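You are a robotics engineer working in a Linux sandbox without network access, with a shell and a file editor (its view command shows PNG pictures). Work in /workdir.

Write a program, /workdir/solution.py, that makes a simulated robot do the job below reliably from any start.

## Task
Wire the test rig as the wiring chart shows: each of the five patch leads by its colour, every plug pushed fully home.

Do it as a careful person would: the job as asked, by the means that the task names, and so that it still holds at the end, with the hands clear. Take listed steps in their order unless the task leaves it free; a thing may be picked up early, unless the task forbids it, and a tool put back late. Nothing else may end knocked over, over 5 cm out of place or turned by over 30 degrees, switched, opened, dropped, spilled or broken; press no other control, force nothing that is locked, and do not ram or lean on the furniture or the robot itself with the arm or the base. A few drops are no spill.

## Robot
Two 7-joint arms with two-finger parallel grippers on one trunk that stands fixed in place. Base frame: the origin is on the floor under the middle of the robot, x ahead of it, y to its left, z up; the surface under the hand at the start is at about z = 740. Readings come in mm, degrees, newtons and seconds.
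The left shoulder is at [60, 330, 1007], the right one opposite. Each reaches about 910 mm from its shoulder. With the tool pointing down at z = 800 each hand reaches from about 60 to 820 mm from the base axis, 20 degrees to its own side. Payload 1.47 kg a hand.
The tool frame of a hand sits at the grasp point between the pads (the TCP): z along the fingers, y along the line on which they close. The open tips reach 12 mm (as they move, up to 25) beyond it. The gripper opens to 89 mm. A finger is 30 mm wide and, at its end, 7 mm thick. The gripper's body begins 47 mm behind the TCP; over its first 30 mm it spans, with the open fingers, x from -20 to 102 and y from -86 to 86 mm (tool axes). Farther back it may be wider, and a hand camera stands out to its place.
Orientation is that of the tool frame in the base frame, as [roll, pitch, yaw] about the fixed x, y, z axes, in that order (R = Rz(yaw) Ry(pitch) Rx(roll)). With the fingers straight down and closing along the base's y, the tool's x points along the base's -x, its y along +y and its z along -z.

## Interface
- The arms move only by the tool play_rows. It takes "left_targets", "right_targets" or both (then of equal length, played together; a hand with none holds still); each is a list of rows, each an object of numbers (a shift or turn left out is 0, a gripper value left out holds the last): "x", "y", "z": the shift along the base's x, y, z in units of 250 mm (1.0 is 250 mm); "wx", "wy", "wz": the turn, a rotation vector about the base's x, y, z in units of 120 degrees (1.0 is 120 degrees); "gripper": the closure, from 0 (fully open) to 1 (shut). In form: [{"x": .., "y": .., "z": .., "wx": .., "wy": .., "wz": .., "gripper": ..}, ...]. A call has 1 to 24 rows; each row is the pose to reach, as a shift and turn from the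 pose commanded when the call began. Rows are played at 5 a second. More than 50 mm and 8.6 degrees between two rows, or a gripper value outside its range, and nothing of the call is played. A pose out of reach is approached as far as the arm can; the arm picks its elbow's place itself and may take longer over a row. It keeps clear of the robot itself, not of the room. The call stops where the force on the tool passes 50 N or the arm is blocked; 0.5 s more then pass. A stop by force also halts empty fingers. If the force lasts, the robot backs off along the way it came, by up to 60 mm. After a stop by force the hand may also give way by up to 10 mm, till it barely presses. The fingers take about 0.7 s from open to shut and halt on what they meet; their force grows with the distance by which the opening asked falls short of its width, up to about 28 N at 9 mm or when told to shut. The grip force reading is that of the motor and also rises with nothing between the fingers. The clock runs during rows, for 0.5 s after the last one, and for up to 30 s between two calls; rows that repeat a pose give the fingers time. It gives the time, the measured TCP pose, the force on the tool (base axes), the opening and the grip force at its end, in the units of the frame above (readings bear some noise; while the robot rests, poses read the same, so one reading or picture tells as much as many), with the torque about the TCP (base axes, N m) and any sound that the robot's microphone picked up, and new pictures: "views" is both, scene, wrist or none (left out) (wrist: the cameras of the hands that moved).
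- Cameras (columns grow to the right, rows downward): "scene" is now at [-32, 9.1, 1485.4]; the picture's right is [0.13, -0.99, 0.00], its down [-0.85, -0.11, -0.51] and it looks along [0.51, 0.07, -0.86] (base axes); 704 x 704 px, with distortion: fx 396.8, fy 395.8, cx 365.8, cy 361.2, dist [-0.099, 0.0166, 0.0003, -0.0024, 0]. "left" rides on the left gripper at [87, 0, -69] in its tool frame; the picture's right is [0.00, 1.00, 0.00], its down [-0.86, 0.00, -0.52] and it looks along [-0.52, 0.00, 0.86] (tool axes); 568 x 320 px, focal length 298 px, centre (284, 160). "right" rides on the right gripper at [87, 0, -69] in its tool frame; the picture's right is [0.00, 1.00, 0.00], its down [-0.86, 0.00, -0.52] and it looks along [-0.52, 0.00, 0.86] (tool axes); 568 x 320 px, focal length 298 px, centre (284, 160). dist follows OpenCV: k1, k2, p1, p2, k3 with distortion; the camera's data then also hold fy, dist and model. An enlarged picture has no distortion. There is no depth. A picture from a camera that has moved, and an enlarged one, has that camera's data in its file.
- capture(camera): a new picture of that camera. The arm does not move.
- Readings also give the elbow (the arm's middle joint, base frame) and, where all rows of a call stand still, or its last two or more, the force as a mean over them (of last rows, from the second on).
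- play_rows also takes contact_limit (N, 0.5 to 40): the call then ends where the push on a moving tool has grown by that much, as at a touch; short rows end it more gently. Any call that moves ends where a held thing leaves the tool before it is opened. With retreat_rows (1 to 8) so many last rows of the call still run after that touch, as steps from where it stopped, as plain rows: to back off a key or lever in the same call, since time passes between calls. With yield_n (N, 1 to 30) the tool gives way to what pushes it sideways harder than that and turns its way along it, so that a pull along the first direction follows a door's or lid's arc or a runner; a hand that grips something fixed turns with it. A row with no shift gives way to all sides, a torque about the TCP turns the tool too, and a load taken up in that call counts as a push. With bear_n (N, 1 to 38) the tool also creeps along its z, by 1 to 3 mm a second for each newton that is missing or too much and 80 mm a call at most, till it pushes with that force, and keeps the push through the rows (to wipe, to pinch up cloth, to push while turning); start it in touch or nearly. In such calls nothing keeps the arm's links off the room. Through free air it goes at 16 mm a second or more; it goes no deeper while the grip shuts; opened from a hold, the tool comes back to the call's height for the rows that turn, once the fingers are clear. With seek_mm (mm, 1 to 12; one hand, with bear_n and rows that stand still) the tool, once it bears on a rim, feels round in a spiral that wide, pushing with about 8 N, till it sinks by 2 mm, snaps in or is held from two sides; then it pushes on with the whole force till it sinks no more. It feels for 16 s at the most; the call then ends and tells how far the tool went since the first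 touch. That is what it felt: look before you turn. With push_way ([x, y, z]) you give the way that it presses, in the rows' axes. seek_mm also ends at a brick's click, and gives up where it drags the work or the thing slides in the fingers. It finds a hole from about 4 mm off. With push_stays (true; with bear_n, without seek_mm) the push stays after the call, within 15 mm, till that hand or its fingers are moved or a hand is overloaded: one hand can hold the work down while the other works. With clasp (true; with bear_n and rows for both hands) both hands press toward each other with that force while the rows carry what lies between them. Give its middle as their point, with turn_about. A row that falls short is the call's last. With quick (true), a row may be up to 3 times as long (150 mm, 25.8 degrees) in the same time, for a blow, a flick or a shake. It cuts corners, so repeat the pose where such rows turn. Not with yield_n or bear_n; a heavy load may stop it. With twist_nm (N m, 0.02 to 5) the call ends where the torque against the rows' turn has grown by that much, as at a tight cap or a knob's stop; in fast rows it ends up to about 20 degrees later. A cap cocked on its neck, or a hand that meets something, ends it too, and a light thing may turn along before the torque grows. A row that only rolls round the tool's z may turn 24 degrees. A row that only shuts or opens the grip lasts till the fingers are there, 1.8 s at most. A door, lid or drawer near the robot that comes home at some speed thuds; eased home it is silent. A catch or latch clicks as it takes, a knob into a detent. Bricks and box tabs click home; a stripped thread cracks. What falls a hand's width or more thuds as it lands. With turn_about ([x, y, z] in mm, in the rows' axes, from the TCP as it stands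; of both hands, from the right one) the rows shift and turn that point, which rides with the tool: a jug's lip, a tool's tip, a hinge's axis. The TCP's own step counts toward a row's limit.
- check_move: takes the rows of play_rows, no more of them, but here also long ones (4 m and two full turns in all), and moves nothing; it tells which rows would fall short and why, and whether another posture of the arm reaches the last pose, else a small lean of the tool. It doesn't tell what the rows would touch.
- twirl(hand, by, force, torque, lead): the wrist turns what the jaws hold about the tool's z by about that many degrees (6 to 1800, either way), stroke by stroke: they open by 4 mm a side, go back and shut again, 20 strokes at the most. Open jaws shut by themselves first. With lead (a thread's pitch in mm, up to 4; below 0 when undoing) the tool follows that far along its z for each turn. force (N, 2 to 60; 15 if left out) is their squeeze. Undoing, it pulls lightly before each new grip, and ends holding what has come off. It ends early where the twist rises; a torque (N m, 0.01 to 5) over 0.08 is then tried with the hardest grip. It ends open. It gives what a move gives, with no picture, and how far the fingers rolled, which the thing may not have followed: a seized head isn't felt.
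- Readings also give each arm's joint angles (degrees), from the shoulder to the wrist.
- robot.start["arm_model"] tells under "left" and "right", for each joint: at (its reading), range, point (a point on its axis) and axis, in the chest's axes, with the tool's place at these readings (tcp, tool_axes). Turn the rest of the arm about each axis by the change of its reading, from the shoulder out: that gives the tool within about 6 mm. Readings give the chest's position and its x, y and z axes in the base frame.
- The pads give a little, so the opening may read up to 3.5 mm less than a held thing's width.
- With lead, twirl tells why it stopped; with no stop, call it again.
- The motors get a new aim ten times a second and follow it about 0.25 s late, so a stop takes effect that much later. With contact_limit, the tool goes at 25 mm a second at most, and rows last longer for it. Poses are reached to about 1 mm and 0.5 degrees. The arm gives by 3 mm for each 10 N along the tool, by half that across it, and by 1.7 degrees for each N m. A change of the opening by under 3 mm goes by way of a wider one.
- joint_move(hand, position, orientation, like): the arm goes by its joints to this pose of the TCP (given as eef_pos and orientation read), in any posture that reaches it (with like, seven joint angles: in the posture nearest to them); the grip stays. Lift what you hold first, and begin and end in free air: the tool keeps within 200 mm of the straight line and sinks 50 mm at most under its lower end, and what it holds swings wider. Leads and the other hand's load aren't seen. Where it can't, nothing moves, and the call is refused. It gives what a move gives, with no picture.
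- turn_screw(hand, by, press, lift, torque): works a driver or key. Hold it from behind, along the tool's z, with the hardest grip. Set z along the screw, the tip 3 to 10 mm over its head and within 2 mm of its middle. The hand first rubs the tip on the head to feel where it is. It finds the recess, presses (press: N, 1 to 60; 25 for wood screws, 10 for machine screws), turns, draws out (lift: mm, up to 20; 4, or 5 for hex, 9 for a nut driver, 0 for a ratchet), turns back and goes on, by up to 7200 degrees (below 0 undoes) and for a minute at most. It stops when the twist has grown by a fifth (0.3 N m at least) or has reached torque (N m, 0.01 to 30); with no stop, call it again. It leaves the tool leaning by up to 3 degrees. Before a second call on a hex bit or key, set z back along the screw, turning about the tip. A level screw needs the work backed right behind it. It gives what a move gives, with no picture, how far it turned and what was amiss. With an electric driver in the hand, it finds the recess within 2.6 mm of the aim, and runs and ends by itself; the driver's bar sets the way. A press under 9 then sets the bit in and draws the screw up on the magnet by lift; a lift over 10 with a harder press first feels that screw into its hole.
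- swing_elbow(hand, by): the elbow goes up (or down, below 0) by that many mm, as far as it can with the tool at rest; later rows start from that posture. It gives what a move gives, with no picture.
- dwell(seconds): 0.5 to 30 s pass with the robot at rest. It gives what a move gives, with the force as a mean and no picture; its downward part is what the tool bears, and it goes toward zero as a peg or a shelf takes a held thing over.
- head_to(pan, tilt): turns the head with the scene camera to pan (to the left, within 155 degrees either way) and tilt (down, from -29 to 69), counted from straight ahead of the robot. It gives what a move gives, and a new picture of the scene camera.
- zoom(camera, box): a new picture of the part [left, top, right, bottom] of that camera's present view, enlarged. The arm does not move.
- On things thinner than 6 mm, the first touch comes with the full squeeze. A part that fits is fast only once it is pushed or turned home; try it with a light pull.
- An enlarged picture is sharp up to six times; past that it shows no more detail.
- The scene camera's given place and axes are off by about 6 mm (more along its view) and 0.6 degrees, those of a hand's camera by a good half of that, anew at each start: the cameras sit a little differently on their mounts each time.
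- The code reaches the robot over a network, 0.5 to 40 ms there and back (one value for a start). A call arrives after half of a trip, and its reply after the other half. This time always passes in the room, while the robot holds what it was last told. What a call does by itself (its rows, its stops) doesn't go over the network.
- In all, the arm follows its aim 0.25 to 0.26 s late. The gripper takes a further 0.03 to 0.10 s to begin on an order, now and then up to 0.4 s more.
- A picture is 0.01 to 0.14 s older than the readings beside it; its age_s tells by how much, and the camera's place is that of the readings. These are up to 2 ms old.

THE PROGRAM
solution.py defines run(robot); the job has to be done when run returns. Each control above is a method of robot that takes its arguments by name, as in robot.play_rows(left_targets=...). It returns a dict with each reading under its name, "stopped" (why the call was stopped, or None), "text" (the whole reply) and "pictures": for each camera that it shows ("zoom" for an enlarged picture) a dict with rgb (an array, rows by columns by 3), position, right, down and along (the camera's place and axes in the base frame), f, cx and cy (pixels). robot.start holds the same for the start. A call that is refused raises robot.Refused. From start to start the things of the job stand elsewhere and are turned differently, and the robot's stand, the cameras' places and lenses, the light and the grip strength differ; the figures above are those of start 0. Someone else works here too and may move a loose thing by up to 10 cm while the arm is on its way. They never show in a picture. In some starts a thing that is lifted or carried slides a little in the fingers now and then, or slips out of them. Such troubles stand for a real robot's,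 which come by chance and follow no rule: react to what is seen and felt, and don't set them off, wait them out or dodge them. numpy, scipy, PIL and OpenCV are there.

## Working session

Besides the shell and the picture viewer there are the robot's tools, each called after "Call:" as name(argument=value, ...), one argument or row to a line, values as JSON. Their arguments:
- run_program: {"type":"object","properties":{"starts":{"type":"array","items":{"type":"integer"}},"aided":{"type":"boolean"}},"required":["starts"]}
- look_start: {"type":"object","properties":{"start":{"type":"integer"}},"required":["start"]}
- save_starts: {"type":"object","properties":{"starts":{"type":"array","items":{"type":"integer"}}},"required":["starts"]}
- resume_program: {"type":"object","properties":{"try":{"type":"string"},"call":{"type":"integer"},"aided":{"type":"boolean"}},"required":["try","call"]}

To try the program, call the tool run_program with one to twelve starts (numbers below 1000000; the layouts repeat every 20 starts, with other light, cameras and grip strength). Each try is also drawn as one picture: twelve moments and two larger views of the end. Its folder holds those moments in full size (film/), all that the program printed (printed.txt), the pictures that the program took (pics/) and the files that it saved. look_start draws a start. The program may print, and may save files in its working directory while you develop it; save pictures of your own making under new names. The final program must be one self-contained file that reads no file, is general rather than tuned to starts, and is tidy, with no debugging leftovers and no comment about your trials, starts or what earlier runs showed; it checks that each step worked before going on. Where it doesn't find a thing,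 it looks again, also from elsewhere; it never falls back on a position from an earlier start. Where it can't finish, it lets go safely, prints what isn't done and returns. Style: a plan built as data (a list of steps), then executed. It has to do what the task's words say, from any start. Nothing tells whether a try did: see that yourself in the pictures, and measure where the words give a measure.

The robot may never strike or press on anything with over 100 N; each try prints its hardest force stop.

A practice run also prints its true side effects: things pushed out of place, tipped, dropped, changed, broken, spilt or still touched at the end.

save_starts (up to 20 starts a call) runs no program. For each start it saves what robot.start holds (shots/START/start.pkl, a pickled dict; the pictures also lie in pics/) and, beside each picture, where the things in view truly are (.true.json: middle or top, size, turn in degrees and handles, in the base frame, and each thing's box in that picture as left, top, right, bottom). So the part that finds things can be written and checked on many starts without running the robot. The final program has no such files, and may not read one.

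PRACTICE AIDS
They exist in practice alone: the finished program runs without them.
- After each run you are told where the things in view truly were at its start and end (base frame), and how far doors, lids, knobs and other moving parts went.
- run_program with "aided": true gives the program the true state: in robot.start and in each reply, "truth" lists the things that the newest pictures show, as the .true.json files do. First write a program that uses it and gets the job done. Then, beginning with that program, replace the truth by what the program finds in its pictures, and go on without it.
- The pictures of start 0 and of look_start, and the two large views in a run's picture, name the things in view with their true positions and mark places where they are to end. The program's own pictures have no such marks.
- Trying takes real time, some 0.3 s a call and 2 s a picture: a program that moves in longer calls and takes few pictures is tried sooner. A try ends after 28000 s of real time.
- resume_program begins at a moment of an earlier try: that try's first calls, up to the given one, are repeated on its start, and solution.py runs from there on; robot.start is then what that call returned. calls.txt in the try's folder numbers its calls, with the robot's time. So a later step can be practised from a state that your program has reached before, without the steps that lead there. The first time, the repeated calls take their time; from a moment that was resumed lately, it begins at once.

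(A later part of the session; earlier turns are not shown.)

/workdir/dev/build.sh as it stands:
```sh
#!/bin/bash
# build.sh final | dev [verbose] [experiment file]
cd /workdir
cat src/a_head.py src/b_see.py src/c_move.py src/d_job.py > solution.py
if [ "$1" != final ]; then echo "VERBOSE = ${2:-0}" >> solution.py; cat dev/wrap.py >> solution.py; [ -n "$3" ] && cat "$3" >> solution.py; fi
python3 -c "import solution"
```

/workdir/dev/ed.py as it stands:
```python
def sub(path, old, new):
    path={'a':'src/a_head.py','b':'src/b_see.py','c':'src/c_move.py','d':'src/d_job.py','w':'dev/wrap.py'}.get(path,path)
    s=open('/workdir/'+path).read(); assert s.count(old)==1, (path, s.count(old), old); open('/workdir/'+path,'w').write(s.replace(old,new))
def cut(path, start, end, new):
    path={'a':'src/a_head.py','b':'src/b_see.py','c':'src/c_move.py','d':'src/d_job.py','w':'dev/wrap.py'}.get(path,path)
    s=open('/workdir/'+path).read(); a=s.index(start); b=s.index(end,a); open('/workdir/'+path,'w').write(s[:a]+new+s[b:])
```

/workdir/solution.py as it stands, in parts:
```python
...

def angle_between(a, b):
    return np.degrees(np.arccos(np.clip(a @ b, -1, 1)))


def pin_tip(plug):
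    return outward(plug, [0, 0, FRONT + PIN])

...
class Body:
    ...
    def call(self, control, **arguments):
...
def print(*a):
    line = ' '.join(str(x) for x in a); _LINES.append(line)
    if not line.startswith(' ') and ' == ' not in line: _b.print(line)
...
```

```bash
cd /workdir; sed -n 290,560p src/d_job.py
```

```text
        return False

    def fingers(self, hand):
        return [Box(self.body.frame(hand), *box) for box in finger_boxes(self.body.width(hand))]

    def sight_plug(self, hand, plug, colour):
        view = self.eyes.look(hand, plug.at, 90)
        view.fingers = self.fingers(hand)
        for shade in SHADES[colour]:
            fitted, shares = fit_plug([view], plug, shade, slack=(1.5, 1.5, 1.5, 4, 4, 8))
            if shares[0] > 0.35:
                return fitted
        raise Trouble(f"the {colour} plug is no longer in its place")

    def close_on(self, hand, plug, grip, pose):
        """Come down on a plug in the plane of the pads, and grip it."""
        across = tool_frame(pose).axes[:, 1]
        lift = 8 * unit(UP - across[2] * across)
        near = shifted(pose, lift)
        self.body.move(hand, drawn_back(near, 25), near, step=15)
        self.body.settle(hand, grip.at, outward(tool_frame(near), grip.at), 1.0)
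        goal = shifted(self.body.pose(hand), -lift)
        if self.body.move(hand, goal, step=2, touch=3) and self.body.pose(hand)[2] > goal[2] + 3:
            self.body.move(hand, goal, step=2, touch=5)
        self.body.grip(hand, 0)
        if not self.body.holds(hand):
            raise Trouble("the fingers missed the plug")
        self.grips[hand] = Frame(within(self.body.frame(hand), plug).at * [1, 0, 1], grip.axes)

    def let_go(self, hand):
        self.body.grip(hand, 24)
        self.body.move(hand, drawn_back(self.body.pose(hand), 60), step=15)

    def put_down(self, hand):
        """Lay the held plug on the free table before the rig, where its cable is not taut."""
        start, ends = self.body.pose(hand), self.seated_ends(self.colour)
        y = 0.85 * SOCKETS[ends[0]][1] if ends else np.clip(inward(self.rig, start[:3])[1], -60, 60)
        over = np.array([*outward(self.rig, [-180, y, 170]), 15 * SIDE[hand], 0, 10])
        self.body.move(hand, at_height(start, max(start[2] + 40, over[2])), over, shifted(over, -90 * UP), step=15)
        self.body.move(hand, shifted(over, -145 * UP), step=4, touch=4)
        self.let_go(hand)

    def lay_other_end(self, hand, colour, socket):
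        """Lift the lead till its other plug hangs free, and lower that onto the table before the rig.
        It comes down slowly, so that it touches in the middle of its swing."""
        start = self.body.pose(hand)
        y = np.clip(SOCKETS[socket][1] - 110 * np.sign(SOCKETS[socket][1]), -35, 35)
        lean = self.upright(hand, self.rig.at, 0, 0)[5] + 30
        top = np.array([start[0] - 70, start[1], self.rig.at[2] + 350, 0, 0, lean])
        for x in (-235, -210, -190)[self.lays[colour] % 3:]:
            over = np.array([*outward(self.rig, [x, y + 40 * SIDE[hand], 350]), -30 * SIDE[hand], 0, lean])
            near, landed, low = (shifted(over, self.rig.axes @ by) for by in ((0, 0, -28), (8, 0, -60), (55, 0, -100)))
            if self.body.can_reach(hand, [top, over, low]):
                break
        self.body.move(hand, shifted(start, 20 * UP), *eased(shifted(start, 20 * UP), top, 21))
        self.body.move(hand, *eased(top, over, 15), *eased(over, near, 7))
        self.body.move(hand, landed, step=1.6)
        self.body.move(hand, low, step=8)
        self.hints[colour] = outward(self.rig, [-160, y, 20])
        self.lays[colour] += 1

    # ------------------------------------------------------------ plugging in

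    def upright(self, hand, point, yaw, height):
        """The pose that holds the plug pin down with its front face at a height over a point."""
        plug = Frame(point + (FRONT + height) * UP, turn(UP * yaw) @ DOWN)
        return tool_pose(hand, carrier(plug, self.grips[hand]))

    def way_in(self, hand, socket):
        """A free yaw for a socket, and the poses that carry the held plug to the hover over it.  At
        the rig's ends a lead's first plug comes in rolled, so that its cable falls to the inside."""
        point, start, y = self.socket(socket), self.body.pose(hand), SOCKETS[socket][1]
        roll = 20 * np.sign(y) if abs(y) > 140 and not self.seated_ends(self.colour) else 0
        obstacles, ways = self.obstacles(point), []
        for (back, rise), yaw in product(((70, 10), (10, 70)), (0, 15, -15, 30, -30, 45, -45, 65, 90)):
            yaw = heading(self.rig) + SIDE[hand] * yaw
            home, hover = (self.upright(hand, point, yaw, height) for height in (0, HOVER))
            gate = hover + [*turn(UP * yaw) @ [-back, 0, rise], 0, roll, 0]
            lift = [shifted(start, 30 * UP), np.array([*start[:2], gate[2], yaw, 0, 0])] if start[2] < gate[2] else []
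            hanging = [shifted(pose, -20 * UP) for pose in np.linspace([start, *lift][-1], gate, 6)]
            if not collides([*hanging, gate, (hover + gate) / 2, hover, home, drawn_back(home, 30)], 24, obstacles):
                ways.append((cramp(hand, [*lift[1:], gate, hover, home]), yaw, [*lift, gate, hover], home))
        for _, yaw, poses, home in sorted(ways, key=lambda way: way[0]):
            if self.body.can_reach(hand, [*poses, home]):
                return yaw, poses
        raise Trouble(f"the hand has no room at {socket}")

    def clear_cable(self, hand, colour, socket):
        """While the held plug's cable hangs across the socket, lift it and lay it to one side."""
        point, hover = self.socket(socket), self.body.pose(hand)
        for side in np.sign(SOCKETS[socket][1]) * np.array([-1, 1, 1]):
            if not cable_across(self.eyes.look(hand, point, 100), point, colour):
                return
            aside = hover + [*self.rig.axes @ [-30, 70 * side, 10], 0, -20 * side, 0]
            poses = [shifted(hover, 80 * UP), shifted(aside, 70 * UP), aside, hover]
            hanging = [shifted(pose, -20 * UP) for pose in np.linspace(aside, hover, 4)[:-1]]
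            if not collides(hanging, 14, self.obstacles(point)) and self.body.can_reach(hand, poses):
                self.body.move(hand, *poses, step=15)

    def sight_grip(self, hand, colour, socket):
        """Measure how the plug lies in the fingers, from both hands and against the socket's ring."""
        point = self.socket(socket)
        views = [self.eyes.look(camera, point + 38 * UP, 100) for camera in (hand, other_hand(hand))]
        for view in views:
            view.fingers = self.fingers(hand)
            ring = ring_centre(view, point, 4)
            if ring is not None:
                view.camera = view.camera._replace(at=view.camera.at + point - ring)
        tool = self.body.frame(hand)
        prior = attached(tool, self.grips[hand])
        plug, shares = held_plug(views, colour, prior, self.body.width(hand))
        if shares.min() < 0.3:
            raise Trouble(f"the {colour} plug cannot be made out in the fingers")
        pin = plug.axes[:, 2]
        sideways = unit(np.cross(tool.axes[:, 1], pin))
        plug = Frame(plug.at, np.stack([sideways, np.cross(pin, sideways), pin], 1))
        self.grips[hand] = within(tool, follow_pin(views[1], plug))

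    def enter(self, hand, colour, socket):
        """Carry the held plug to a socket and bring its pin into the hole."""
        point = self.socket(socket)
        yaw, poses = self.way_in(hand, socket)
        self.body.move(hand, *poses, step=20)
        if not self.seated_ends(colour):
            self.clear_cable(hand, colour, socket)
        for aim in AIMS:
            self.sight_grip(hand, colour, socket)
            half_in = self.upright(hand, point, yaw, PIN / 2)
            if half_in[5] > -8 or collides([half_in], 14, self.obstacles(point)):
                raise Trouble(f"the {colour} plug has slid too far in the fingers")
            target, tip = point + [*aim, 0], pin_tip(self.grips[hand])
            self.body.move(hand, self.upright(hand, target, yaw, PIN + 4), step=10)
            self.body.settle(hand, tip, target + 4 * UP, 0.7)
            self.body.move(hand, shifted(self.body.pose(hand), -13 * UP), step=1.5, touch=6)
            if outward(self.body.frame(hand), tip)[2] < point[2] - 3:
                self.entered[socket] = False
                return
            self.body.move(hand, self.upright(hand, point, yaw, HOVER), step=10)
        raise Trouble(f"the {colour} plug does not enter {socket}")

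    def take_higher(self, hand, rise):
        """Take a new hold on a standing plug.  The first move also lets off the arm's push."""
        pose = shifted(self.body.pose(hand), rise * UP)
        self.body.grip(hand, 24)
        self.body.move(hand, shifted(pose, 10 * UP))
        self.body.move(hand, pose)
        self.body.grip(hand, 0)

    def push_home(self, hand, colour, socket):
        """Push till the plug has snapped in and sinks no more, with the fingers still clear of the panel."""
        self.body.sounds = ""
        for force in (20, 20, 22, 22, 25, 22):
            sunk = self.body.press(hand, force)
            clearance = outward(self.body.frame(hand), PAD_CORNER * [-1, 1, 1])[2] - self.socket(socket)[2]
            if not self.body.holds(hand):
                break
            self.entered[socket] |= "snap" in self.body.sounds
            if not self.entered[socket] or clearance < 0.8:
                self.take_higher(hand, np.clip(6 - clearance, 0, 6))
            elif sunk < 0.5:
                self.seated[socket] = colour
                break
        self.let_go(hand)
        if socket not in self.seated:
            raise Trouble(f"the {colour} plug was not felt to go home in {socket}")

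    def draw_up(self, hand, plug, socket, height):
        """Take a plug that stands in a socket, and pull its front face up to a height."""
        if not plug or not self.take(hand, [plug], self.wiring[socket], LEANING_SLANTS):
            raise Trouble(f"the plug in {socket} is out of the fingers' reach")
        self.seated.pop(socket, None)
        rise = self.socket(socket)[2] + height + FRONT - plug.at[2]
        self.body.move(hand, shifted(self.body.pose(hand), max(rise, 0) * UP), step=3)

    def plug_in(self, hand, colour, socket):
        if not self.seated_ends(colour):
            self.lay_other_end(hand, colour, socket)
        self.enter(hand, colour, socket)
        self.push_home(hand, colour, socket)

    def fetch(self, colour, socket):
        """Take a loose plug so that it can be put in, and give the hand that holds it."""
        hand, plugs = self.find_plugs(colour, socket)
        for slants, hand in product((LEANING_SLANTS, UPRIGHT_SLANTS), (hand, other_hand(hand))):
            if self.take(hand, plugs, colour, slants):
                if slants == LEANING_SLANTS:
                    return hand
                raise Trouble(f"the {colour} plug has to be laid down afresh")
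        for first in self.seated_ends(colour):
            hand, plug = self.examine(first)        # putting this end in anew lays the other one elsewhere
            self.draw_up(hand, plug, first, PIN + 9)
            self.plug_in(hand, colour, first)
        raise Trouble(f"no loose {colour} plug was within reach")

    def connect(self, colour, socket):
        """Put a plug into a socket.  One that stands too high in it is eased up and pushed again."""
        self.colour = colour
        hand, plug = self.examine(socket) if socket in self.entered else (None, None)
        if plug and socket not in self.seated:
            self.draw_up(hand, plug, socket, PIN / 2)
            self.push_home(hand, colour, socket)
        if socket not in self.seated:
            self.plug_in(self.fetch(colour, socket), colour, socket)

    def recover(self):
        """After a trouble: put down what is held, and take the hands out of the way."""
        self.overview = []
        for hand in SIDE:
            with suppress(Trouble):
                if self.body.holds(hand):
                    self.put_down(hand)
            with suppress(Trouble):
                if not self.stands_by(hand):
                    with suppress(Trouble):
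                        self.let_go(hand)
                    self.park(hand)

    def wiring_plan(self):
        """The leads from the back of the rig to its front, each from its outer socket inward."""
        def order(socket):
            lead = [SOCKETS[name][0] for name, colour in self.wiring.items() if colour == self.wiring[socket]]
            return -sum(lead), self.wiring[socket], -abs(SOCKETS[socket][1])
        return [("connect", self.wiring[socket], socket) for socket in sorted(self.wiring, key=order)
                if socket not in self.seated]


PREPARATION = [("park", "left"), ("park", "right"), ("find_rig",), ("read_chart",), ("calibrate", "left"),
               ("calibrate", "right"), ("look_round",)]
ATTEMPTS, ROUNDS = 7, 3


def attempt(job, name, *arguments):
    """Carry out a step, again if need be.  Tells whether it worked."""
    for _ in range(ATTEMPTS):
        try:
            getattr(job, name)(*arguments)
            return True
        except (Trouble, ValueError, cv2.error) as trouble:
            print(f"{name} {' '.join(arguments)}: {trouble}")
            job.recover()
    return False


def run(robot):
    job = Job(robot)
    if not all(attempt(job, *step) for step in PREPARATION):
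        print("Not done: no lead is connected.")
        return
    for _ in range(ROUNDS):
        plan = job.wiring_plan()
        if plan:
            for step in plan + [("inspect",)]:
                attempt(job, *step)
    missing = [f"{colour} to {socket}" for _, colour, socket in job.wiring_plan()]
    print(f"Not done: {', '.join(missing)}." if missing else "All five leads are connected.")
```

```bash
cd /workdir; cat dev/odd.sh; cat runs/038_start153/printed.txt | head -60; grep -n -i -B25 -A25 "not felt" runs/038_start153/dev.txt | cut -c1-220 | head -120
```

```text
#!/bin/bash
# the unusual lines of some runs
for d in /workdir/runs/$1*; do echo "--- $(basename $d)"; python3 - $d/dev.txt <<'P'
import sys,re
step=''
for l in open(sys.argv[1]):
    l=l.rstrip()
    m=re.search(r"== connect \((.*?)\)",l)
    if m: step=m[1].replace("'",'')
    odd=(not l.startswith(' ') and ' == ' not in l and not l.startswith('calls')) or re.search(r'== (put_down|draw_up|examine)|cannot reach|out of reach|blocked|force|pop|thud|left the',l)
    m=re.search(r'probe True \[\s*(\S+)\s+(\S+)\s+(\S+?)\s*\]',l)
    if m and float(m[3])>-3: odd=True
    m=re.search(r'way in.*rise (\d+) cramp (\d+)',l)
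    if m and (int(m[1])>10 or int(m[2])>10): odd=True
    m=re.search(r'grip #.*? tilt (\S+) roll \S+ \[(\S+)\s+(\S+?)\s*\]',l)
    if m and (float(m[1])>10 or min(float(m[2]),float(m[3]))<0.6): odd=True
    if '== look_round' in l and step: odd=True
    m=re.search(r"pressed (\d+) clearance (\S+) (\S+)",l)
    if m and (float(m[2])<0.9 or m[3]!="True"): odd=True
    if odd: print(f'[{step}]',l.strip().split(' anchors')[0][:170])
P
done
connect yellow BRIDGE OUT A: the yellow plug was not felt to go home in BRIDGE OUT A
All five leads are connected.
calls 368 pictures 80 cpu 86
22-  grip #19 c[447.4, -124.0, 840.5] psi -3 tilt 4.2 roll -2 [0.83 0.91] true [([448.0, -124.0, 840.0], -91.0, 4)] held [-8.9 -0.4 26.6] slant 55.7 anchors [[-0.2, -0.1, 0.0], [0.0, -0.3, 0.0]]
23-   settled 1 [-0.1  0.4 -0.8]
24-   probe False [-0.2  0.2 -9.1]
25-    94.4 r n8 [425.1, -123.5, 826.9, -0.8, -0.3, -35.1] F [-5.74, -3.1, 16.46] w 13.0 23.2 q [56, -2, -26, 151, -90, 18, -64] el 1301 heard: snap
26-   pressed 20 clearance 2.1 True sunk 7.7 F [-7.4, -3.8, 20.3] T [-0.1, -0.27, -0.09]
27-   pressed 20 clearance 2.1 True sunk 0.0 F [-5.6, -3.9, 20.3] T [-0.05, -0.27, -0.08]
28-  trace yellow home ([-124, -39, 17], 52) [[-6, -95, 88]]
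29-  after LOAD 10 OHM [ 447.1 -124.6  795.5] [([335.0, 2.0, 758.0], -134.0, 52), ([447.0, -124.0, 807.0], -91.0, 1)]
30-99.6 call 71 == connect ('yellow', 'BRIDGE OUT A') cpu 14
31-  stereo #21 yellow [299.0, 6.0, 761.0] true [([335.0, 2.0, 758.0], -134.0, 52), ([447.0, -124.0, 807.0], -91.0, 1)]
32-     found c[334.6, 1.6, 758.8] psi -24 tilt 51.5 roll 32 [0.91, 0.89] clutter 0.027
33-  refit #23 c[334.3, 2.1, 758.9] psi -24 tilt 52.1 roll 33 [0.97] true [([335.0, 2.0, 758.0], -134.0, 52)]
34-  closed right pose [341.0, 7.0, 788.0, -37.0, -16.0, 20.0] nominal [-9.9  0.  26.3] held [-10.8   0.   27. ] w 13.4 true [([335.0, 1.0, 758.0], -127.0, 54)]
35-  way in right yaw 0 gate rise 10 cramp 0
36-  grip #24 c[481.7, -6.3, 840.5] psi 2 tilt 18.6 roll 3 [0.9  0.87] true [([482.0, -6.0, 840.0], -90.0, 19)] held [-11.8  -0.4  29.3] slant 41.4 anchors [[-0.3, 0.0, 0.0], [0.0, -0.6, 0.0]]
37-   settled 2 [ 0.1 -0.1  0.3]
38-   probe False [ 0.1  0.4 -7.7]
39-   pressed 20 clearance -0.6 False sunk 6.5 F [-6.1, -5.0, 19.8] T [-0.25, -0.18, -0.12]
40-    140.7 r n8 [451.8, -3.5, 822.6, -1.2, 0.9, -50.4] F [-4.4, -3.67, 16.73] w 13.0 22.9 q [95, 21, -48, 134, -94, 23, -38] el 1268 heard: snap
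41-   pressed 20 clearance -0.7 True sunk 6.8 F [-5.0, -5.0, 20.5] T [-0.21, -0.34, -0.14]
42-   pressed 22 clearance -0.6 True sunk 6.2 F [-5.3, -6.8, 21.0] T [-0.24, -0.4, -0.12]
43-   pressed 22 clearance -0.1 True sunk 5.7 F [-7.9, -7.1, 22.9] T [-0.23, -0.47, -0.22]
44-   pressed 25 clearance 0.2 True sunk 6.1 F [-5.6, -6.7, 23.6] T [-0.18, -0.52, -0.18]
45-   pressed 22 clearance 5.7 True sunk 0.5 F [-7.0, -4.5, 21.0] T [-0.19, -0.36, -0.18]
46-  after BRIDGE OUT A [480.6  -5.  795.5] [([481.0, -5.0, 807.0], -95.0, 1), ([447.0, -124.0, 807.0], -91.0, 0)]
47:connect yellow BRIDGE OUT A: the yellow plug was not felt to go home in BRIDGE OUT A
48-170.4 call 121 == recover () cpu 19
49-172.7 call 123 == park ('right',) cpu 19
50-177.5 call 125 == connect ('yellow', 'BRIDGE OUT A') cpu 19
51-177.5 call 125 == examine ('BRIDGE OUT A',) cpu 19
52-  standing #26 yellow ([0.2, -0.0, 0.3], [0.74, 0.86])
53-  after BRIDGE OUT A [480.6  -5.  795.5] [([481.0, -5.0, 807.0], -95.0, 1), ([447.0, -124.0, 807.0], -91.0, 0)]
54-183.1 call 131 == connect ('red', 'SUPPLY +') cpu 20
55-183.1 call 131 == look_round () cpu 20
56-  rig now [459.2  39.3 740.5] -0.73
57-  stereo #31 red [367.0, 449.0, 752.0] true [([359.0, 488.0, 751.0], -82.0, 90), ([364.0, 448.0, 751.0], -82.0, 90)]
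58-     found c[365.0, 447.5, 751.8] psi 8 tilt 90.9 roll -0 [0.9, 0.9] clutter 0.014
59-     found c[359.3, 487.2, 752.3] psi 8 tilt 93.9 roll -1 [0.87, 0.87] clutter 0.105
60-  refit #33 c[364.8, 447.6, 751.9] psi 8 tilt 90.9 roll 0 [0.97] true [([364.0, 448.0, 751.0], -82.0, 90)]
61-  closed left pose [386.0, 450.0, 771.0, 8.0, -0.0, 61.0] nominal [-8.2  0.  25.3] held [-8.4  0.  26.3] w 13.0 true [([365.0, 447.0, 752.0], -82.0, 90)]
62-  trace red laid ([-125, 27, 21], 40) [[-97, 21, 175]]
63-  way in left yaw 0 gate rise 10 cramp 0
64-  trace red hover ([-119, 51, 15], 57) [[-10, 110, 115]]
65-  grip #35 c[448.4, 211.5, 861.5] psi -154 tilt 0.5 roll 30 [0.93 0.91] true [([448.0, 212.0, 861.0], -90.0, 0)] held [-8.6 -0.4 25.9] slant 60.8 anchors [[-0.2, 0.5, -0.0], [0.3, -0.1, 0.0]]
66-   settled 1 [ 0.6 -0.2  0.2]
67-    234.5 l n9 [429.5, 212.3, 857.7, -0.7, -0.3, -29.1] F [0.8, 0.3, -3.4] w 13.0 23.2 q [42, -16, -31, 160, -69, 13, -105] el 1300 stopped in row 9 (left hand): touch
68-   probe True [ 0.1  0.  -7.3]
69-    236.6 l n8 [430.9, 211.8, 848.6, -0.5, -0.4, -30.2] F [-6.94, 5.17, 15.39] w 13.0 22.0 q [40, -13, -30, 159, -78, 10, -96] el 1304 heard: snap
70-   pressed 20 clearance 3.8 True sunk 9.1 F [-9.6, 6.2, 20.8] T [0.22, -0.2, 0.12]
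71-   pressed 20 clearance 3.6 True sunk 0.2 F [-6.6, 3.1, 19.3] T [0.09, -0.28, 0.03]
72-  trace red home ([-117, 59, 17], 53) [[-3, 110, 97]]
```

```bash
cd /workdir; cat runs/038_start182/printed.txt | head -60; grep -n -i -B12 -A12 "no longer" runs/038_start182/dev.txt | cut -c1-220 | head -120
```

```text
connect black BRIDGE DC -: the plug left the fingers
connect black BRIDGE DC -: the black plug is no longer in its place
All five leads are connected.
calls 396 pictures 89 cpu 128
104-343.9 call 205 == recover () cpu 50
105-346.8 call 207 == park ('left',) cpu 50
106-350.3 call 209 == connect ('black', 'BRIDGE DC -') cpu 50
107-350.3 call 209 == look_round () cpu 50
108-  rig now [413.2  94.6 740.6] 1.11
109-   cannot reach left [541.0, 539.0, 990.0, 0.0, 0.0, 10.0]
110-  stereo #49 black [319.0, 155.0, 752.0] true [([315.0, 154.0, 763.0], 133.0, 44), ([400.0, 218.0, 827.0], -59.0, 1)]
111-  stereo #49 shiny black [319.0, 155.0, 752.0] true [([315.0, 154.0, 763.0], 133.0, 44), ([400.0, 218.0, 827.0], -59.0, 1)]
112-     found c[328.1, 108.7, 805.0] psi -177 tilt 24.8 roll 3 [0.75, 0.87] clutter 0.008
113-   cannot reach left [335.0, 109.0, 831.0, 183.0, 0.0, -5.0]
114-  refit #51 c[325.6, 108.9, 804.3] psi -175 tilt 21.6 roll 8 [0.13] true [([315.0, 154.0, 763.0], 133.0, 44)]
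115-  after BRIDGE DC - [399.2 142.4 795.6] [([315.0, 154.0, 763.0], 133.0, 44), ([400.0, 218.0, 827.0], -59.0, 1)]
116:connect black BRIDGE DC -: the black plug is no longer in its place
117-379.3 call 223 == recover () cpu 64
118-382.1 call 225 == park ('left',) cpu 64
119-388.2 call 227 == connect ('black', 'BRIDGE DC -') cpu 64
120-388.2 call 227 == look_round () cpu 64
121-  rig now [413.2  94.6 740.6] 1.11
122-   cannot reach left [541.0, 539.0, 990.0, 0.0, 0.0, 10.0]
123-  stereo #55 black [319.0, 155.0, 752.0] true [([315.0, 154.0, 763.0], 133.0, 44), ([400.0, 218.0, 827.0], -59.0, 1)]
124-  stereo #55 shiny black [319.0, 155.0, 752.0] true [([315.0, 154.0, 763.0], 133.0, 44), ([400.0, 218.0, 827.0], -59.0, 1)]
125-     found c[313.6, 154.3, 764.1] psi 16 tilt 43.9 roll -40 [0.83, 0.77] clutter 0.015
126-  refit #57 c[314.3, 153.5, 763.7] psi 18 tilt 43.0 roll -24 [0.78] true [([315.0, 154.0, 763.0], 133.0, 44)]
127-  closed left pose [317.0, 151.0, 791.0, 25.0, 7.0, 13.0] nominal [-6.5  0.  24.3] held [-7.3 -0.  24.2] w 13.1 true [([316.0, 155.0, 762.0], 115.0, 43)]
128-  way in left yaw 15 gate rise 10 cramp 0
```

```bash
cd /workdir; dev/build.sh final; wc -l solution.py; python3 - <<'P'
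import ast,re
src=open('solution.py').read()
tree=ast.parse(src)
names=set()
for n in ast.walk(tree):
    if isinstance(n,(ast.FunctionDef,ast.ClassDef)): names.add(n.name)
    if isinstance(n,ast.Assign):
        for t in n.targets:
            for m in ast.walk(t):
                if isinstance(m,ast.Name): names.add(m.id)
                if isinstance(m,ast.Attribute): names.add(m.attr)
    if isinstance(n,(ast.Import,ast.ImportFrom)):
        for a in n.names: names.add(a.asname or a.name)
for k in sorted(names):
    if len(re.findall(r'\b'+k+r'\b',src))<2: print('once:',k)
print(max(len(l) for l in src.splitlines()))
P
grep -n -i -E "truth|open\(|pickle|start [0-9]|trial|debug|VERBOSE" solution.py; tail -5 solution.py
```

```text
1316 solution.py
once: angle_between
once: run
122
        if plan:
            for step in plan + [("inspect",)]:
                attempt(job, *step)
    missing = [f"{colour} to {socket}" for _, colour, socket in job.wiring_plan()]
    print(f"Not done: {', '.join(missing)}." if missing else "All five leads are connected.")
```

```bash
cd /workdir; grep -n angle_between dev/*.py src/*.py | head; cd dev; python3 - <<'P'
from ed import *
sub('a','''def angle_between(a, b):
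    return np.degrees(np.arccos(np.clip(a @ b, -1, 1)))


''','')
s=open('wrap.py').read()
if 'def angle_between' not in s:
    open('wrap.py','w').write('''

def angle_between(a, b):
    return np.degrees(np.arccos(np.clip(a @ b, -1, 1)))

'''+s)
P
cd ..; dev/build.sh final; awk 'length>120' solution.py; wc -l solution.py; cp solution.py final_v1.py
```

```text
dev/t21.py:8:    t=lambda f:angle_between(f.axes[:,2],-UP)
src/a_head.py:172:def angle_between(a, b):
        self.pictures["scene"] = self.body.call("head_to", pan=float(pan), tilt=float(min(tilt, 68)))["pictures"]["scene"]
1312 solution.py
```

```bash
cd /workdir/dev; python3 - <<'P'
from ed import *
sub('c','''        self.pictures["scene"] = self.body.call("head_to", pan=float(pan), tilt=float(min(tilt, 68)))["pictures"]["scene"]
''','''        reply = self.body.call("head_to", pan=float(pan), tilt=float(min(tilt, 68)))
        self.pictures["scene"] = reply["pictures"]["scene"]
''')
P
cd ..; dev/build.sh final; awk 'length>120' solution.py; cp solution.py final_v1.py; md5sum solution.py
```

```text
e5880087620857d99ffb28137625c7d1  solution.py
```

Call:
run_program(
  starts=[1000,1001,1002,1003,1004,1005,1006,1007,1008,1009],
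)

```text
start 1000: the program ran to its end; ended at 536 s after 371 calls; force stops 0; side effects: none; picture: runs/039_start1000/film.png
truly, at the start (base frame, mm): red patch lead middle [458.0, 471.0, 748.0]; red banana plug middle [352.0, 485.0, 751.0], turned -87.0 degrees; red banana plug middle [354.0, 445.0, 751.0], turned -87.0 degrees; black patch lead middle [462.0, 394.0, 748.0]; black banana plug middle [356.0, 409.0, 751.0], turned -87.0 degrees; black banana plug middle [358.0, 369.0, 751.0], turned -87.0 degrees; green patch lead middle [466.0, 319.0, 748.0]; green banana plug middle [360.0, 333.0, 751.0], turned -87.0 degrees; green banana plug middle [362.0, 293.0, 751.0], turned -87.0 degrees; yellow patch lead middle [424.0, -240.0, 748.0]; yellow banana plug middle [321.0, -213.0, 751.0], turned -94.0 degrees; yellow banana plug middle [319.0, -253.0, 751.0], turned -94.0 degrees; blue patch lead middle [420.0, -316.0, 748.0]; blue banana plug middle [316.0, -289.0, 751.0], turned -94.0 degrees; blue banana plug middle [314.0, -329.0, 751.0], turned -94.0 degrees; test rig middle [470.0, 40.0, 783.0], turned -90.0 degrees
truly, at the end (base frame, mm): red patch lead middle [491.0, 144.0, 911.0]; red banana plug middle [492.0, 88.0, 807.0], turned 90.0 degrees; red banana plug middle [458.0, 212.0, 827.0], turned -91.0 degrees; black patch lead middle [502.0, 141.0, 870.0]; black banana plug middle [457.0, 88.0, 807.0], turned -180.0 degrees; black banana plug middle [458.0, 164.0, 827.0], turned -75.0 degrees; green patch lead middle [464.0, 125.0, 889.0]; green banana plug middle [422.0, 188.0, 827.0], turned -74.0 degrees; green banana plug middle [422.0, 52.0, 807.0], turned 1.0 degrees; yellow patch lead middle [511.0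, -69.0, 893.0]; yellow banana plug middle [492.0, -4.0, 807.0], turned -90.0 degrees; yellow banana plug middle [460.0, -124.0, 807.0], turned -90.0 degrees; blue patch lead middle [472.0, -51.0, 889.0]; blue banana plug middle [440.0, -4.0, 807.0], turned 180.0 degrees; blue banana plug middle [422.0, -72.0, 807.0], turned -90.0 degrees; second lead tray middle [388.0, -314.0, 744.0], turned -94.0 degrees
All five leads are connected.

start 1001: the program ran to its end; ended at 516 s after 356 calls; force stops 0; side effects: none; picture: runs/039_start1001/film.png
truly, at the start (base frame, mm): red patch lead middle [407.0, 428.0, 748.0]; red banana plug middle [301.0, 442.0, 751.0], turned -86.0 degrees; red banana plug middle [303.0, 402.0, 751.0], turned -87.0 degrees; black patch lead middle [411.0, 352.0, 748.0]; black banana plug middle [305.0, 366.0, 751.0], turned -86.0 degrees; black banana plug middle [308.0, 326.0, 751.0], turned -87.0 degrees; green patch lead middle [416.0, 276.0, 748.0]; green banana plug middle [310.0, 290.0, 751.0], turned -86.0 degrees; green banana plug middle [312.0, 250.0, 751.0], turned -87.0 degrees; yellow patch lead middle [434.0, -299.0, 748.0]; yellow banana plug middle [334.0, -264.0, 751.0], turned -98.0 degrees; yellow banana plug middle [328.0, -303.0, 751.0], turned -99.0 degrees; blue patch lead middle [423.0, -374.0, 748.0]; blue banana plug middle [322.0, -339.0, 751.0], turned -98.0 degrees; blue banana plug middle [317.0, -378.0, 751.0], turned -99.0 degrees; test rig middle [420.0, -10.0, 783.0], turned -90.0 degrees
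truly, at the end (base frame, mm): red patch lead middle [439.0, 92.0, 912.0]; red banana plug middle [442.0, 38.0, 807.0], turned 91.0 degrees; red banana plug middle [408.0, 162.0, 827.0], turned -90.0 degrees; black patch lead middle [454.0, 78.0, 886.0]; black banana plug middle [407.0, 38.0, 807.0], turned -180.0 degrees; black banana plug middle [408.0, 114.0, 827.0], turned -90.0 degrees; green patch lead middle [413.0, 73.0, 891.0]; green banana plug middle [372.0, 138.0, 827.0], turned -90.0 degrees; green banana plug middle [372.0, 2.0, 807.0], turned -1.0 degrees; yellow patch lead middle [467.0, -127.0, 883.0]; yellow banana plug middle [442.0, -54.0, 807.0], turned 180.0 degrees; yellow banana plug middle [410.0, -174.0, 807.0], turned -90.0 degrees; blue patch lead middle [421.0, -104.0, 888.0]; blue banana plug middle [390.0, -54.0, 807.0], turned 179.0 degrees; blue banana plug middle [372.0, -122.0, 807.0], turned -106.0 degrees; white banana plug middle [311.0, -414.0, 751.0], turned -98.0 degrees
All five leads are connected.

start 1002: the program ran to its end; ended at 812 s after 522 calls; force stops 0; side effects: none; picture: runs/039_start1002/film.png
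truly, at the start (base frame, mm): red patch lead middle [401.0, 524.0, 748.0]; red banana plug middle [295.0, 538.0, 751.0], turned -87.0 degrees; red banana plug middle [297.0, 498.0, 751.0], turned -87.0 degrees; black patch lead middle [405.0, 448.0, 748.0]; black banana plug middle [299.0, 462.0, 751.0], turned -87.0 degrees; black banana plug middle [301.0, 422.0, 751.0], turned -87.0 degrees; green patch lead middle [409.0, 372.0, 748.0]; green banana plug middle [303.0, 386.0, 751.0], turned -87.0 degrees; green banana plug middle [305.0, 347.0, 751.0], turned -87.0 degrees; yellow patch lead middle [430.0, -197.0, 748.0]; yellow banana plug middle [327.0, -169.0, 751.0], turned -94.0 degrees; yellow banana plug middle [324.0, -209.0, 751.0], turned -95.0 degrees; blue patch lead middle [424.0, -273.0, 748.0]; blue banana plug middle [321.0, -245.0, 751.0], turned -94.0 degrees; blue banana plug middle [318.0, -285.0, 751.0], turned -95.0 degrees; test rig middle [414.0, 94.0, 783.0], turned -89.0 degrees
truly, at the end (base frame, mm): red patch lead middle [446.0, 211.0, 899.0]; red banana plug middle [435.0, 142.0, 807.0], turned 91.0 degrees; red banana plug middle [399.0, 266.0, 827.0], turned -59.0 degrees; black patch lead middle [432.0, 207.0, 859.0]; black banana plug middle [400.0, 142.0, 807.0], turned -164.0 degrees; black banana plug middle [400.0, 218.0, 827.0], turned -59.0 degrees; green patch lead middle [405.0, 186.0, 883.0]; green banana plug middle [363.0, 241.0, 827.0], turned -44.0 degrees; green banana plug middle [365.0, 105.0, 807.0], turned 17.0 degrees; yellow patch lead middle [463.0, -22.0, 882.0]; yellow banana plug middle [437.0, 50.0, 807.0], turned -179.0 degrees; yellow banana plug middle [406.0, -70.0, 807.0], turned -89.0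 degrees; blue patch lead middle [418.0, 3.0, 888.0]; blue banana plug middle [385.0, 50.0, 807.0], turned -179.0 degrees; blue banana plug middle [368.0, -19.0, 807.0], turned -90.0 degrees; white banana plug middle [315.0, -321.0, 751.0], turned -94.0 degrees
connect black BRIDGE DC -: no loose black plug was within reach
All five leads are connected.

start 1003: the program ran to its end; ended at 578 s after 400 calls; force stops 0; side effects: none; picture: runs/039_start1003/film.png
truly, at the start (base frame, mm): red patch lead middle [468.0, 414.0, 748.0]; red banana plug middle [363.0, 433.0, 751.0], turned -90.0 degrees; red banana plug middle [363.0, 393.0, 751.0], turned -90.0 degrees; black patch lead middle [468.0, 337.0, 748.0]; black banana plug middle [363.0, 357.0, 751.0], turned -90.0 degrees; black banana plug middle [363.0, 317.0, 751.0], turned -90.0 degrees; green patch lead middle [469.0, 261.0, 748.0]; green banana plug middle [364.0, 281.0, 751.0], turned -90.0 degrees; green banana plug middle [364.0, 241.0, 751.0], turned -90.0 degrees; yellow patch lead middle [484.0, -291.0, 748.0]; yellow banana plug middle [381.0, -262.0, 751.0], turned -95.0 degrees; yellow banana plug middle [377.0, -302.0, 751.0], turned -95.0 degrees; blue patch lead middle [477.0, -367.0, 748.0]; blue banana plug middle [374.0, -338.0, 751.0], turned -95.0 degrees; blue banana plug middle [371.0, -377.0, 751.0], turned -95.0 degrees; first lead tray middle [436.0, 337.0, 744.0], turned -90.0 degrees
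truly, at the end (base frame, mm): red patch lead middle [489.0, 92.0, 913.0]; red banana plug middle [492.0, 38.0, 807.0], turned 92.0 degrees; red banana plug middle [458.0, 162.0, 827.0], turned -91.0 degrees; black patch lead middle [502.0, 83.0, 877.0]; black banana plug middle [457.0, 38.0, 807.0], turned 90.0 degrees; black banana plug middle [458.0, 114.0, 827.0], turned -90.0 degrees; green patch lead middle [464.0, 74.0, 887.0]; green banana plug middle [422.0, 138.0, 827.0], turned -90.0 degrees; green banana plug middle [422.0, 2.0, 807.0], turned 0.0 degrees; yellow patch lead middle [510.0, -121.0, 894.0]; yellow banana plug middle [492.0, -54.0, 807.0], turned -90.0 degrees; yellow banana plug middle [460.0, -174.0, 807.0], turned -90.0 degrees; blue patch lead middle [464.0, -95.0, 893.0]; blue banana plug middle [422.0, -122.0, 807.0], turned -89.0 degrees; blue banana plug middle [440.0, -54.0, 807.0], turned -35.0 degrees; white banana plug middle [368.0, -413.0, 751.0], turned -95.0 degrees
connect black BRIDGE DC -: the black plug has to be laid down afresh
All five leads are connected.

start 1004: the program ran to its end; ended at 546 s after 361 calls; force stops 0; side effects: none; picture: runs/039_start1004/film.png
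truly, at the start (base frame, mm): red patch lead middle [483.0, 464.0, 748.0]; red banana plug middle [379.0, 487.0, 751.0], turned -92.0 degrees; red banana plug middle [378.0, 447.0, 751.0], turned -92.0 degrees; black patch lead middle [481.0, 388.0, 748.0]; black banana plug middle [377.0, 411.0, 751.0], turned -92.0 degrees; black banana plug middle [375.0, 371.0, 751.0], turned -92.0 degrees; green patch lead middle [479.0, 312.0, 748.0]; green banana plug middle [374.0, 335.0, 751.0], turned -92.0 degrees; green banana plug middle [373.0, 295.0, 751.0], turned -92.0 degrees; yellow patch lead middle [475.0, -245.0, 748.0]; yellow banana plug middle [372.0, -217.0, 751.0], turned -94.0 degrees; yellow banana plug middle [370.0, -257.0, 751.0], turned -94.0 degrees; blue patch lead middle [470.0, -320.0, 748.0]; blue banana plug middle [367.0, -293.0, 751.0], turned -94.0 degrees; blue banana plug middle [364.0, -332.0, 751.0], turned -94.0 degrees; test rig middle [470.0, 40.0, 783.0], turned -90.0 degrees
truly, at the end (base frame, mm): red patch lead middle [490.0, 141.0, 912.0]; red banana plug middle [492.0, 88.0, 807.0], turned 108.0 degrees; red banana plug middle [458.0, 212.0, 827.0], turned -91.0 degrees; black patch lead middle [502.0, 126.0, 891.0]; black banana plug middle [457.0, 88.0, 807.0], turned 180.0 degrees; black banana plug middle [458.0, 164.0, 827.0], turned -91.0 degrees; green patch lead middle [463.0, 123.0, 895.0]; green banana plug middle [422.0, 188.0, 827.0], turned -90.0 degrees; green banana plug middle [422.0, 52.0, 807.0], turned 0.0 degrees; yellow patch lead middle [511.0, -71.0, 893.0]; yellow banana plug middle [492.0, -4.0, 807.0], turned -91.0 degrees; yellow banana plug middle [460.0, -124.0, 807.0], turned -90.0 degrees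; blue patch lead middle [472.0, -51.0, 890.0]; blue banana plug middle [440.0, -4.0, 807.0], turned -180.0 degrees; blue banana plug middle [422.0, -72.0, 807.0], turned -91.0 degrees; white banana plug middle [361.0, -368.0, 751.0], turned -94.0 degrees
All five leads are connected.

start 1005: the program ran to its end; ended at 514 s after 349 calls; force stops 0; side effects: none; picture: runs/039_start1005/film.png
truly, at the start (base frame, mm): red patch lead middle [424.0, 427.0, 748.0]; red banana plug middle [318.0, 438.0, 751.0], turned -85.0 degrees; red banana plug middle [321.0, 398.0, 751.0], turned -86.0 degrees; black patch lead middle [431.0, 351.0, 748.0]; black banana plug middle [324.0, 362.0, 751.0], turned -85.0 degrees; black banana plug middle [327.0, 322.0, 751.0], turned -86.0 degrees; green patch lead middle [437.0, 275.0, 748.0]; green banana plug middle [330.0, 286.0, 751.0], turned -85.0 degrees; green banana plug middle [334.0, 247.0, 751.0], turned -86.0 degrees; yellow patch lead middle [429.0, -283.0, 748.0]; yellow banana plug middle [324.0, -263.0, 751.0], turned -90.0 degrees; yellow banana plug middle [324.0, -303.0, 751.0], turned -90.0 degrees; blue patch lead middle [429.0, -359.0, 748.0]; blue banana plug middle [324.0, -339.0, 751.0], turned -90.0 degrees; blue banana plug middle [324.0, -379.0, 751.0], turned -90.0 degrees; first lead tray middle [399.0, 348.0, 744.0], turned -85.0 degrees
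truly, at the end (base frame, mm): red patch lead middle [436.0, 90.0, 913.0]; red banana plug middle [442.0, 38.0, 807.0], turned 93.0 degrees; red banana plug middle [408.0, 162.0, 827.0], turned -91.0 degrees; black patch lead middle [454.0, 77.0, 885.0]; black banana plug middle [407.0, 38.0, 807.0], turned -180.0 degrees; black banana plug middle [408.0, 114.0, 827.0], turned -90.0 degrees; green patch lead middle [414.0, 73.0, 890.0]; green banana plug middle [372.0, 138.0, 827.0], turned -90.0 degrees; green banana plug middle [372.0, 2.0, 807.0], turned 1.0 degrees; yellow patch lead middle [461.0, -121.0, 893.0]; yellow banana plug middle [442.0, -54.0, 807.0], turned -91.0 degrees; yellow banana plug middle [410.0, -174.0, 807.0], turned -90.0 degrees; blue patch lead middle [422.0, -104.0, 888.0]; blue banana plug middle [390.0, -54.0, 807.0], turned 180.0 degrees; blue banana plug middle [372.0, -122.0, 807.0], turned -106.0 degrees; white banana plug middle [324.0, -415.0, 751.0], turned -90.0 degrees
All five leads are connected.

start 1006: the program ran to its end; ended at 508 s after 353 calls; force stops 0; side effects: none; picture: runs/039_start1006/film.png
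truly, at the start (base frame, mm): red patch lead middle [396.0, 431.0, 748.0]; red banana plug middle [289.0, 438.0, 751.0], turned -83.0 degrees; red banana plug middle [294.0, 398.0, 751.0], turned -83.0 degrees; black patch lead middle [405.0, 355.0, 748.0]; black banana plug middle [298.0, 363.0, 751.0], turned -83.0 degrees; black banana plug middle [303.0, 323.0, 751.0], turned -83.0 degrees; green patch lead middle [414.0, 280.0, 748.0]; green banana plug middle [307.0, 287.0, 751.0], turned -83.0 degrees; green banana plug middle [312.0, 248.0, 751.0], turned -83.0 degrees; yellow patch lead middle [429.0, -291.0, 748.0]; yellow banana plug middle [325.0, -267.0, 751.0], turned -91.0 degrees; yellow banana plug middle [324.0, -307.0, 751.0], turned -92.0 degrees; blue patch lead middle [427.0, -367.0, 748.0]; blue banana plug middle [323.0, -343.0, 751.0], turned -91.0 degrees; blue banana plug middle [322.0, -383.0, 751.0], turned -92.0 degrees; test rig middle [415.0, -13.0, 783.0], turned -88.0 degrees
truly, at the end (base frame, mm): red patch lead middle [429.0, 90.0, 912.0]; red banana plug middle [435.0, 35.0, 807.0], turned 91.0 degrees; red banana plug middle [396.0, 158.0, 827.0], turned -89.0 degrees; black patch lead middle [445.0, 76.0, 887.0]; black banana plug middle [400.0, 34.0, 807.0], turned -178.0 degrees; black banana plug middle [398.0, 110.0, 827.0], turned -89.0 degrees; green patch lead middle [405.0, 70.0, 892.0]; green banana plug middle [361.0, 132.0, 827.0], turned -88.0 degrees; green banana plug middle [367.0, -3.0, 807.0], turned 2.0 degrees; yellow patch lead middle [467.0, -129.0, 881.0]; yellow banana plug middle [439.0, -57.0, 807.0], turned -178.0 degrees; yellow banana plug middle [412.0, -178.0, 807.0], turned -88.0 degrees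; blue patch lead middle [420.0, -107.0, 888.0]; blue banana plug middle [387.0, -59.0, 807.0], turned -178.0 degrees; blue banana plug middle [372.0, -127.0, 807.0], turned -103.0 degrees; white banana plug middle [321.0, -419.0, 751.0], turned -91.0 degrees
All five leads are connected.

start 1007: the program ran to its end; ended at 544 s after 375 calls; force stops 0; side effects: none; picture: runs/039_start1007/film.png
truly, at the start (base frame, mm): red patch lead middle [420.0, 381.0, 748.0]; red banana plug middle [314.0, 384.0, 751.0], turned -81.0 degrees; red banana plug middle [320.0, 345.0, 751.0], turned -81.0 degrees; black patch lead middle [432.0, 305.0, 748.0]; black banana plug middle [325.0, 309.0, 751.0], turned -81.0 degrees; black banana plug middle [331.0, 270.0, 751.0], turned -81.0 degrees; green patch lead middle [443.0, 230.0, 748.0]; green banana plug middle [337.0, 234.0, 751.0], turned -81.0 degrees; green banana plug middle [343.0, 194.0, 751.0], turned -81.0 degrees; yellow patch lead middle [428.0, -381.0, 748.0]; yellow banana plug middle [337.0, -324.0, 751.0], turned -111.0 degrees; yellow banana plug middle [323.0, -362.0, 751.0], turned -111.0 degrees; blue patch lead middle [401.0, -452.0, 748.0]; blue banana plug middle [310.0, -395.0, 751.0], turned -111.0 degrees; blue banana plug middle [296.0, -433.0, 751.0], turned -111.0 degrees; test rig middle [418.0, -66.0, 783.0], turned -90.0 degrees
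truly, at the end (base frame, mm): red patch lead middle [434.0, 35.0, 913.0]; red banana plug middle [440.0, -18.0, 807.0], turned 90.0 degrees; red banana plug middle [406.0, 106.0, 827.0], turned -91.0 degrees; black patch lead middle [451.0, 23.0, 888.0]; black banana plug middle [405.0, -18.0, 807.0], turned -179.0 degrees; black banana plug middle [406.0, 58.0, 827.0], turned -90.0 degrees; green patch lead middle [410.0, 18.0, 892.0]; green banana plug middle [370.0, 82.0, 827.0], turned -90.0 degrees; green banana plug middle [369.0, -53.0, 807.0], turned 1.0 degrees; yellow patch lead middle [464.0, -185.0, 880.0]; yellow banana plug middle [440.0, -110.0, 807.0], turned -180.0 degrees; yellow banana plug middle [407.0, -230.0, 807.0], turned -105.0 degrees; blue patch lead middle [417.0, -164.0, 886.0]; blue banana plug middle [387.0, -110.0, 807.0], turned 165.0 degrees; blue banana plug middle [369.0, -177.0, 807.0], turned -121.0 degrees; second lead tray middle [371.0, -440.0, 744.0], turned -111.0 degrees
All five leads are connected.

start 1008: the program ran to its end; ended at 571 s after 381 calls; force stops 0; side effects: none; picture: runs/039_start1008/film.png
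truly, at the start (base frame, mm): red patch lead middle [462.0, 461.0, 748.0]; red banana plug middle [357.0, 481.0, 751.0], turned -90.0 degrees; red banana plug middle [357.0, 441.0, 751.0], turned -90.0 degrees; black patch lead middle [462.0, 385.0, 748.0]; black banana plug middle [357.0, 405.0, 751.0], turned -90.0 degrees; black banana plug middle [357.0, 365.0, 751.0], turned -90.0 degrees; green patch lead middle [462.0, 309.0, 748.0]; green banana plug middle [357.0, 329.0, 751.0], turned -90.0 degrees; green banana plug middle [357.0, 289.0, 751.0], turned -90.0 degrees; yellow patch lead middle [461.0, -252.0, 748.0]; yellow banana plug middle [362.0, -212.0, 751.0], turned -101.0 degrees; yellow banana plug middle [355.0, -252.0, 751.0], turned -101.0 degrees; blue patch lead middle [447.0, -327.0, 748.0]; blue banana plug middle [348.0, -287.0, 751.0], turned -101.0 degrees; blue banana plug middle [340.0, -326.0, 751.0], turned -101.0 degrees; test rig middle [458.0, 45.0, 783.0], turned -89.0 degrees
truly, at the end (base frame, mm): red patch lead middle [478.0, 148.0, 912.0]; red banana plug middle [480.0, 93.0, 807.0], turned 91.0 degrees; red banana plug middle [444.0, 217.0, 827.0], turned -90.0 degrees; black patch lead middle [489.0, 139.0, 875.0]; black banana plug middle [445.0, 92.0, 807.0], turned 91.0 degrees; black banana plug middle [445.0, 169.0, 827.0], turned -89.0 degrees; green patch lead middle [453.0, 129.0, 885.0]; green banana plug middle [409.0, 192.0, 827.0], turned -89.0 degrees; green banana plug middle [410.0, 56.0, 807.0], turned 2.0 degrees; yellow patch lead middle [499.0, -65.0, 895.0]; yellow banana plug middle [481.0, 1.0, 807.0], turned -89.0 degrees; yellow banana plug middle [450.0, -119.0, 807.0], turned -90.0 degrees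; blue patch lead middle [462.0, -46.0, 889.0]; blue banana plug middle [429.0, 0.0, 807.0], turned 180.0 degrees; blue banana plug middle [412.0, -68.0, 807.0], turned -90.0 degrees; second lead tray middle [416.0, -321.0, 744.0], turned -101.0 degrees
connect black BRIDGE DC -: the black plug has to be laid down afresh
All five leads are connected.

start 1009: the program ran to its end; ended at 531 s after 365 calls; force stops 0; side effects: none; picture: runs/039_start1009/film.png
truly, at the start (base frame, mm): red patch lead middle [482.0, 435.0, 748.0]; red banana plug middle [375.0, 442.0, 751.0], turned -83.0 degrees; red banana plug middle [380.0, 402.0, 751.0], turned -83.0 degrees; black patch lead middle [492.0, 359.0, 748.0]; black banana plug middle [385.0, 366.0, 751.0], turned -83.0 degrees; black banana plug middle [390.0, 327.0, 751.0], turned -83.0 degrees; green patch lead middle [501.0, 284.0, 748.0]; green banana plug middle [394.0, 291.0, 751.0], turned -83.0 degrees; green banana plug middle [399.0, 251.0, 751.0], turned -83.0 degrees; yellow patch lead middle [512.0, -301.0, 748.0]; yellow banana plug middle [409.0, -271.0, 751.0], turned -95.0 degrees; yellow banana plug middle [405.0, -311.0, 751.0], turned -96.0 degrees; blue patch lead middle [504.0, -376.0, 748.0]; blue banana plug middle [402.0, -346.0, 751.0], turned -95.0 degrees; blue banana plug middle [398.0, -386.0, 751.0], turned -96.0 degrees; first lead tray middle [460.0, 356.0, 744.0], turned -83.0 degrees
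truly, at the end (base frame, mm): red patch lead middle [492.0, 93.0, 912.0]; red banana plug middle [492.0, 38.0, 807.0], turned 91.0 degrees; red banana plug middle [458.0, 162.0, 827.0], turned -91.0 degrees; black patch lead middle [502.0, 75.0, 892.0]; black banana plug middle [457.0, 38.0, 807.0], turned -179.0 degrees; black banana plug middle [458.0, 114.0, 827.0], turned -90.0 degrees; green patch lead middle [462.0, 73.0, 895.0]; green banana plug middle [422.0, 138.0, 827.0], turned -90.0 degrees; green banana plug middle [422.0, 2.0, 807.0], turned 1.0 degrees; yellow patch lead middle [511.0, -120.0, 893.0]; yellow banana plug middle [492.0, -54.0, 807.0], turned -91.0 degrees; yellow banana plug middle [460.0, -174.0, 807.0], turned -90.0 degrees; blue patch lead middle [471.0, -101.0, 890.0]; blue banana plug middle [440.0, -54.0, 807.0], turned -180.0 degrees; blue banana plug middle [422.0, -122.0, 807.0], turned -90.0 degrees; white banana plug middle [395.0, -422.0, 751.0], turned -95.0 degrees
All five leads are connected.
```

```bash
cd /workdir; ls runs/039_start1002 runs/039_start1002/film; grep -c . runs/039_start1002/calls.txt; head -5 runs/039_start1002/calls.txt | cut -c1-250; grep -l -i -E "thud|pop" runs/039_*/calls.txt
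```

```text
runs/039_start1002:
calls.txt
film
film.png
pics
printed.txt
solution.py

runs/039_start1002/film:
00_0s.png
01_35s.png
02_59s.png
03_100s.png
04_142s.png
05_179s.png
06_256s.png
07_322s.png
08_461s.png
09_639s.png
10_710s.png
11_812s.png
522
1 3.0 s play_rows
2 10.4 s joint_move
3 13.1 s play_rows
4 14.0 s joint_move
5 15.2 s head_to
```

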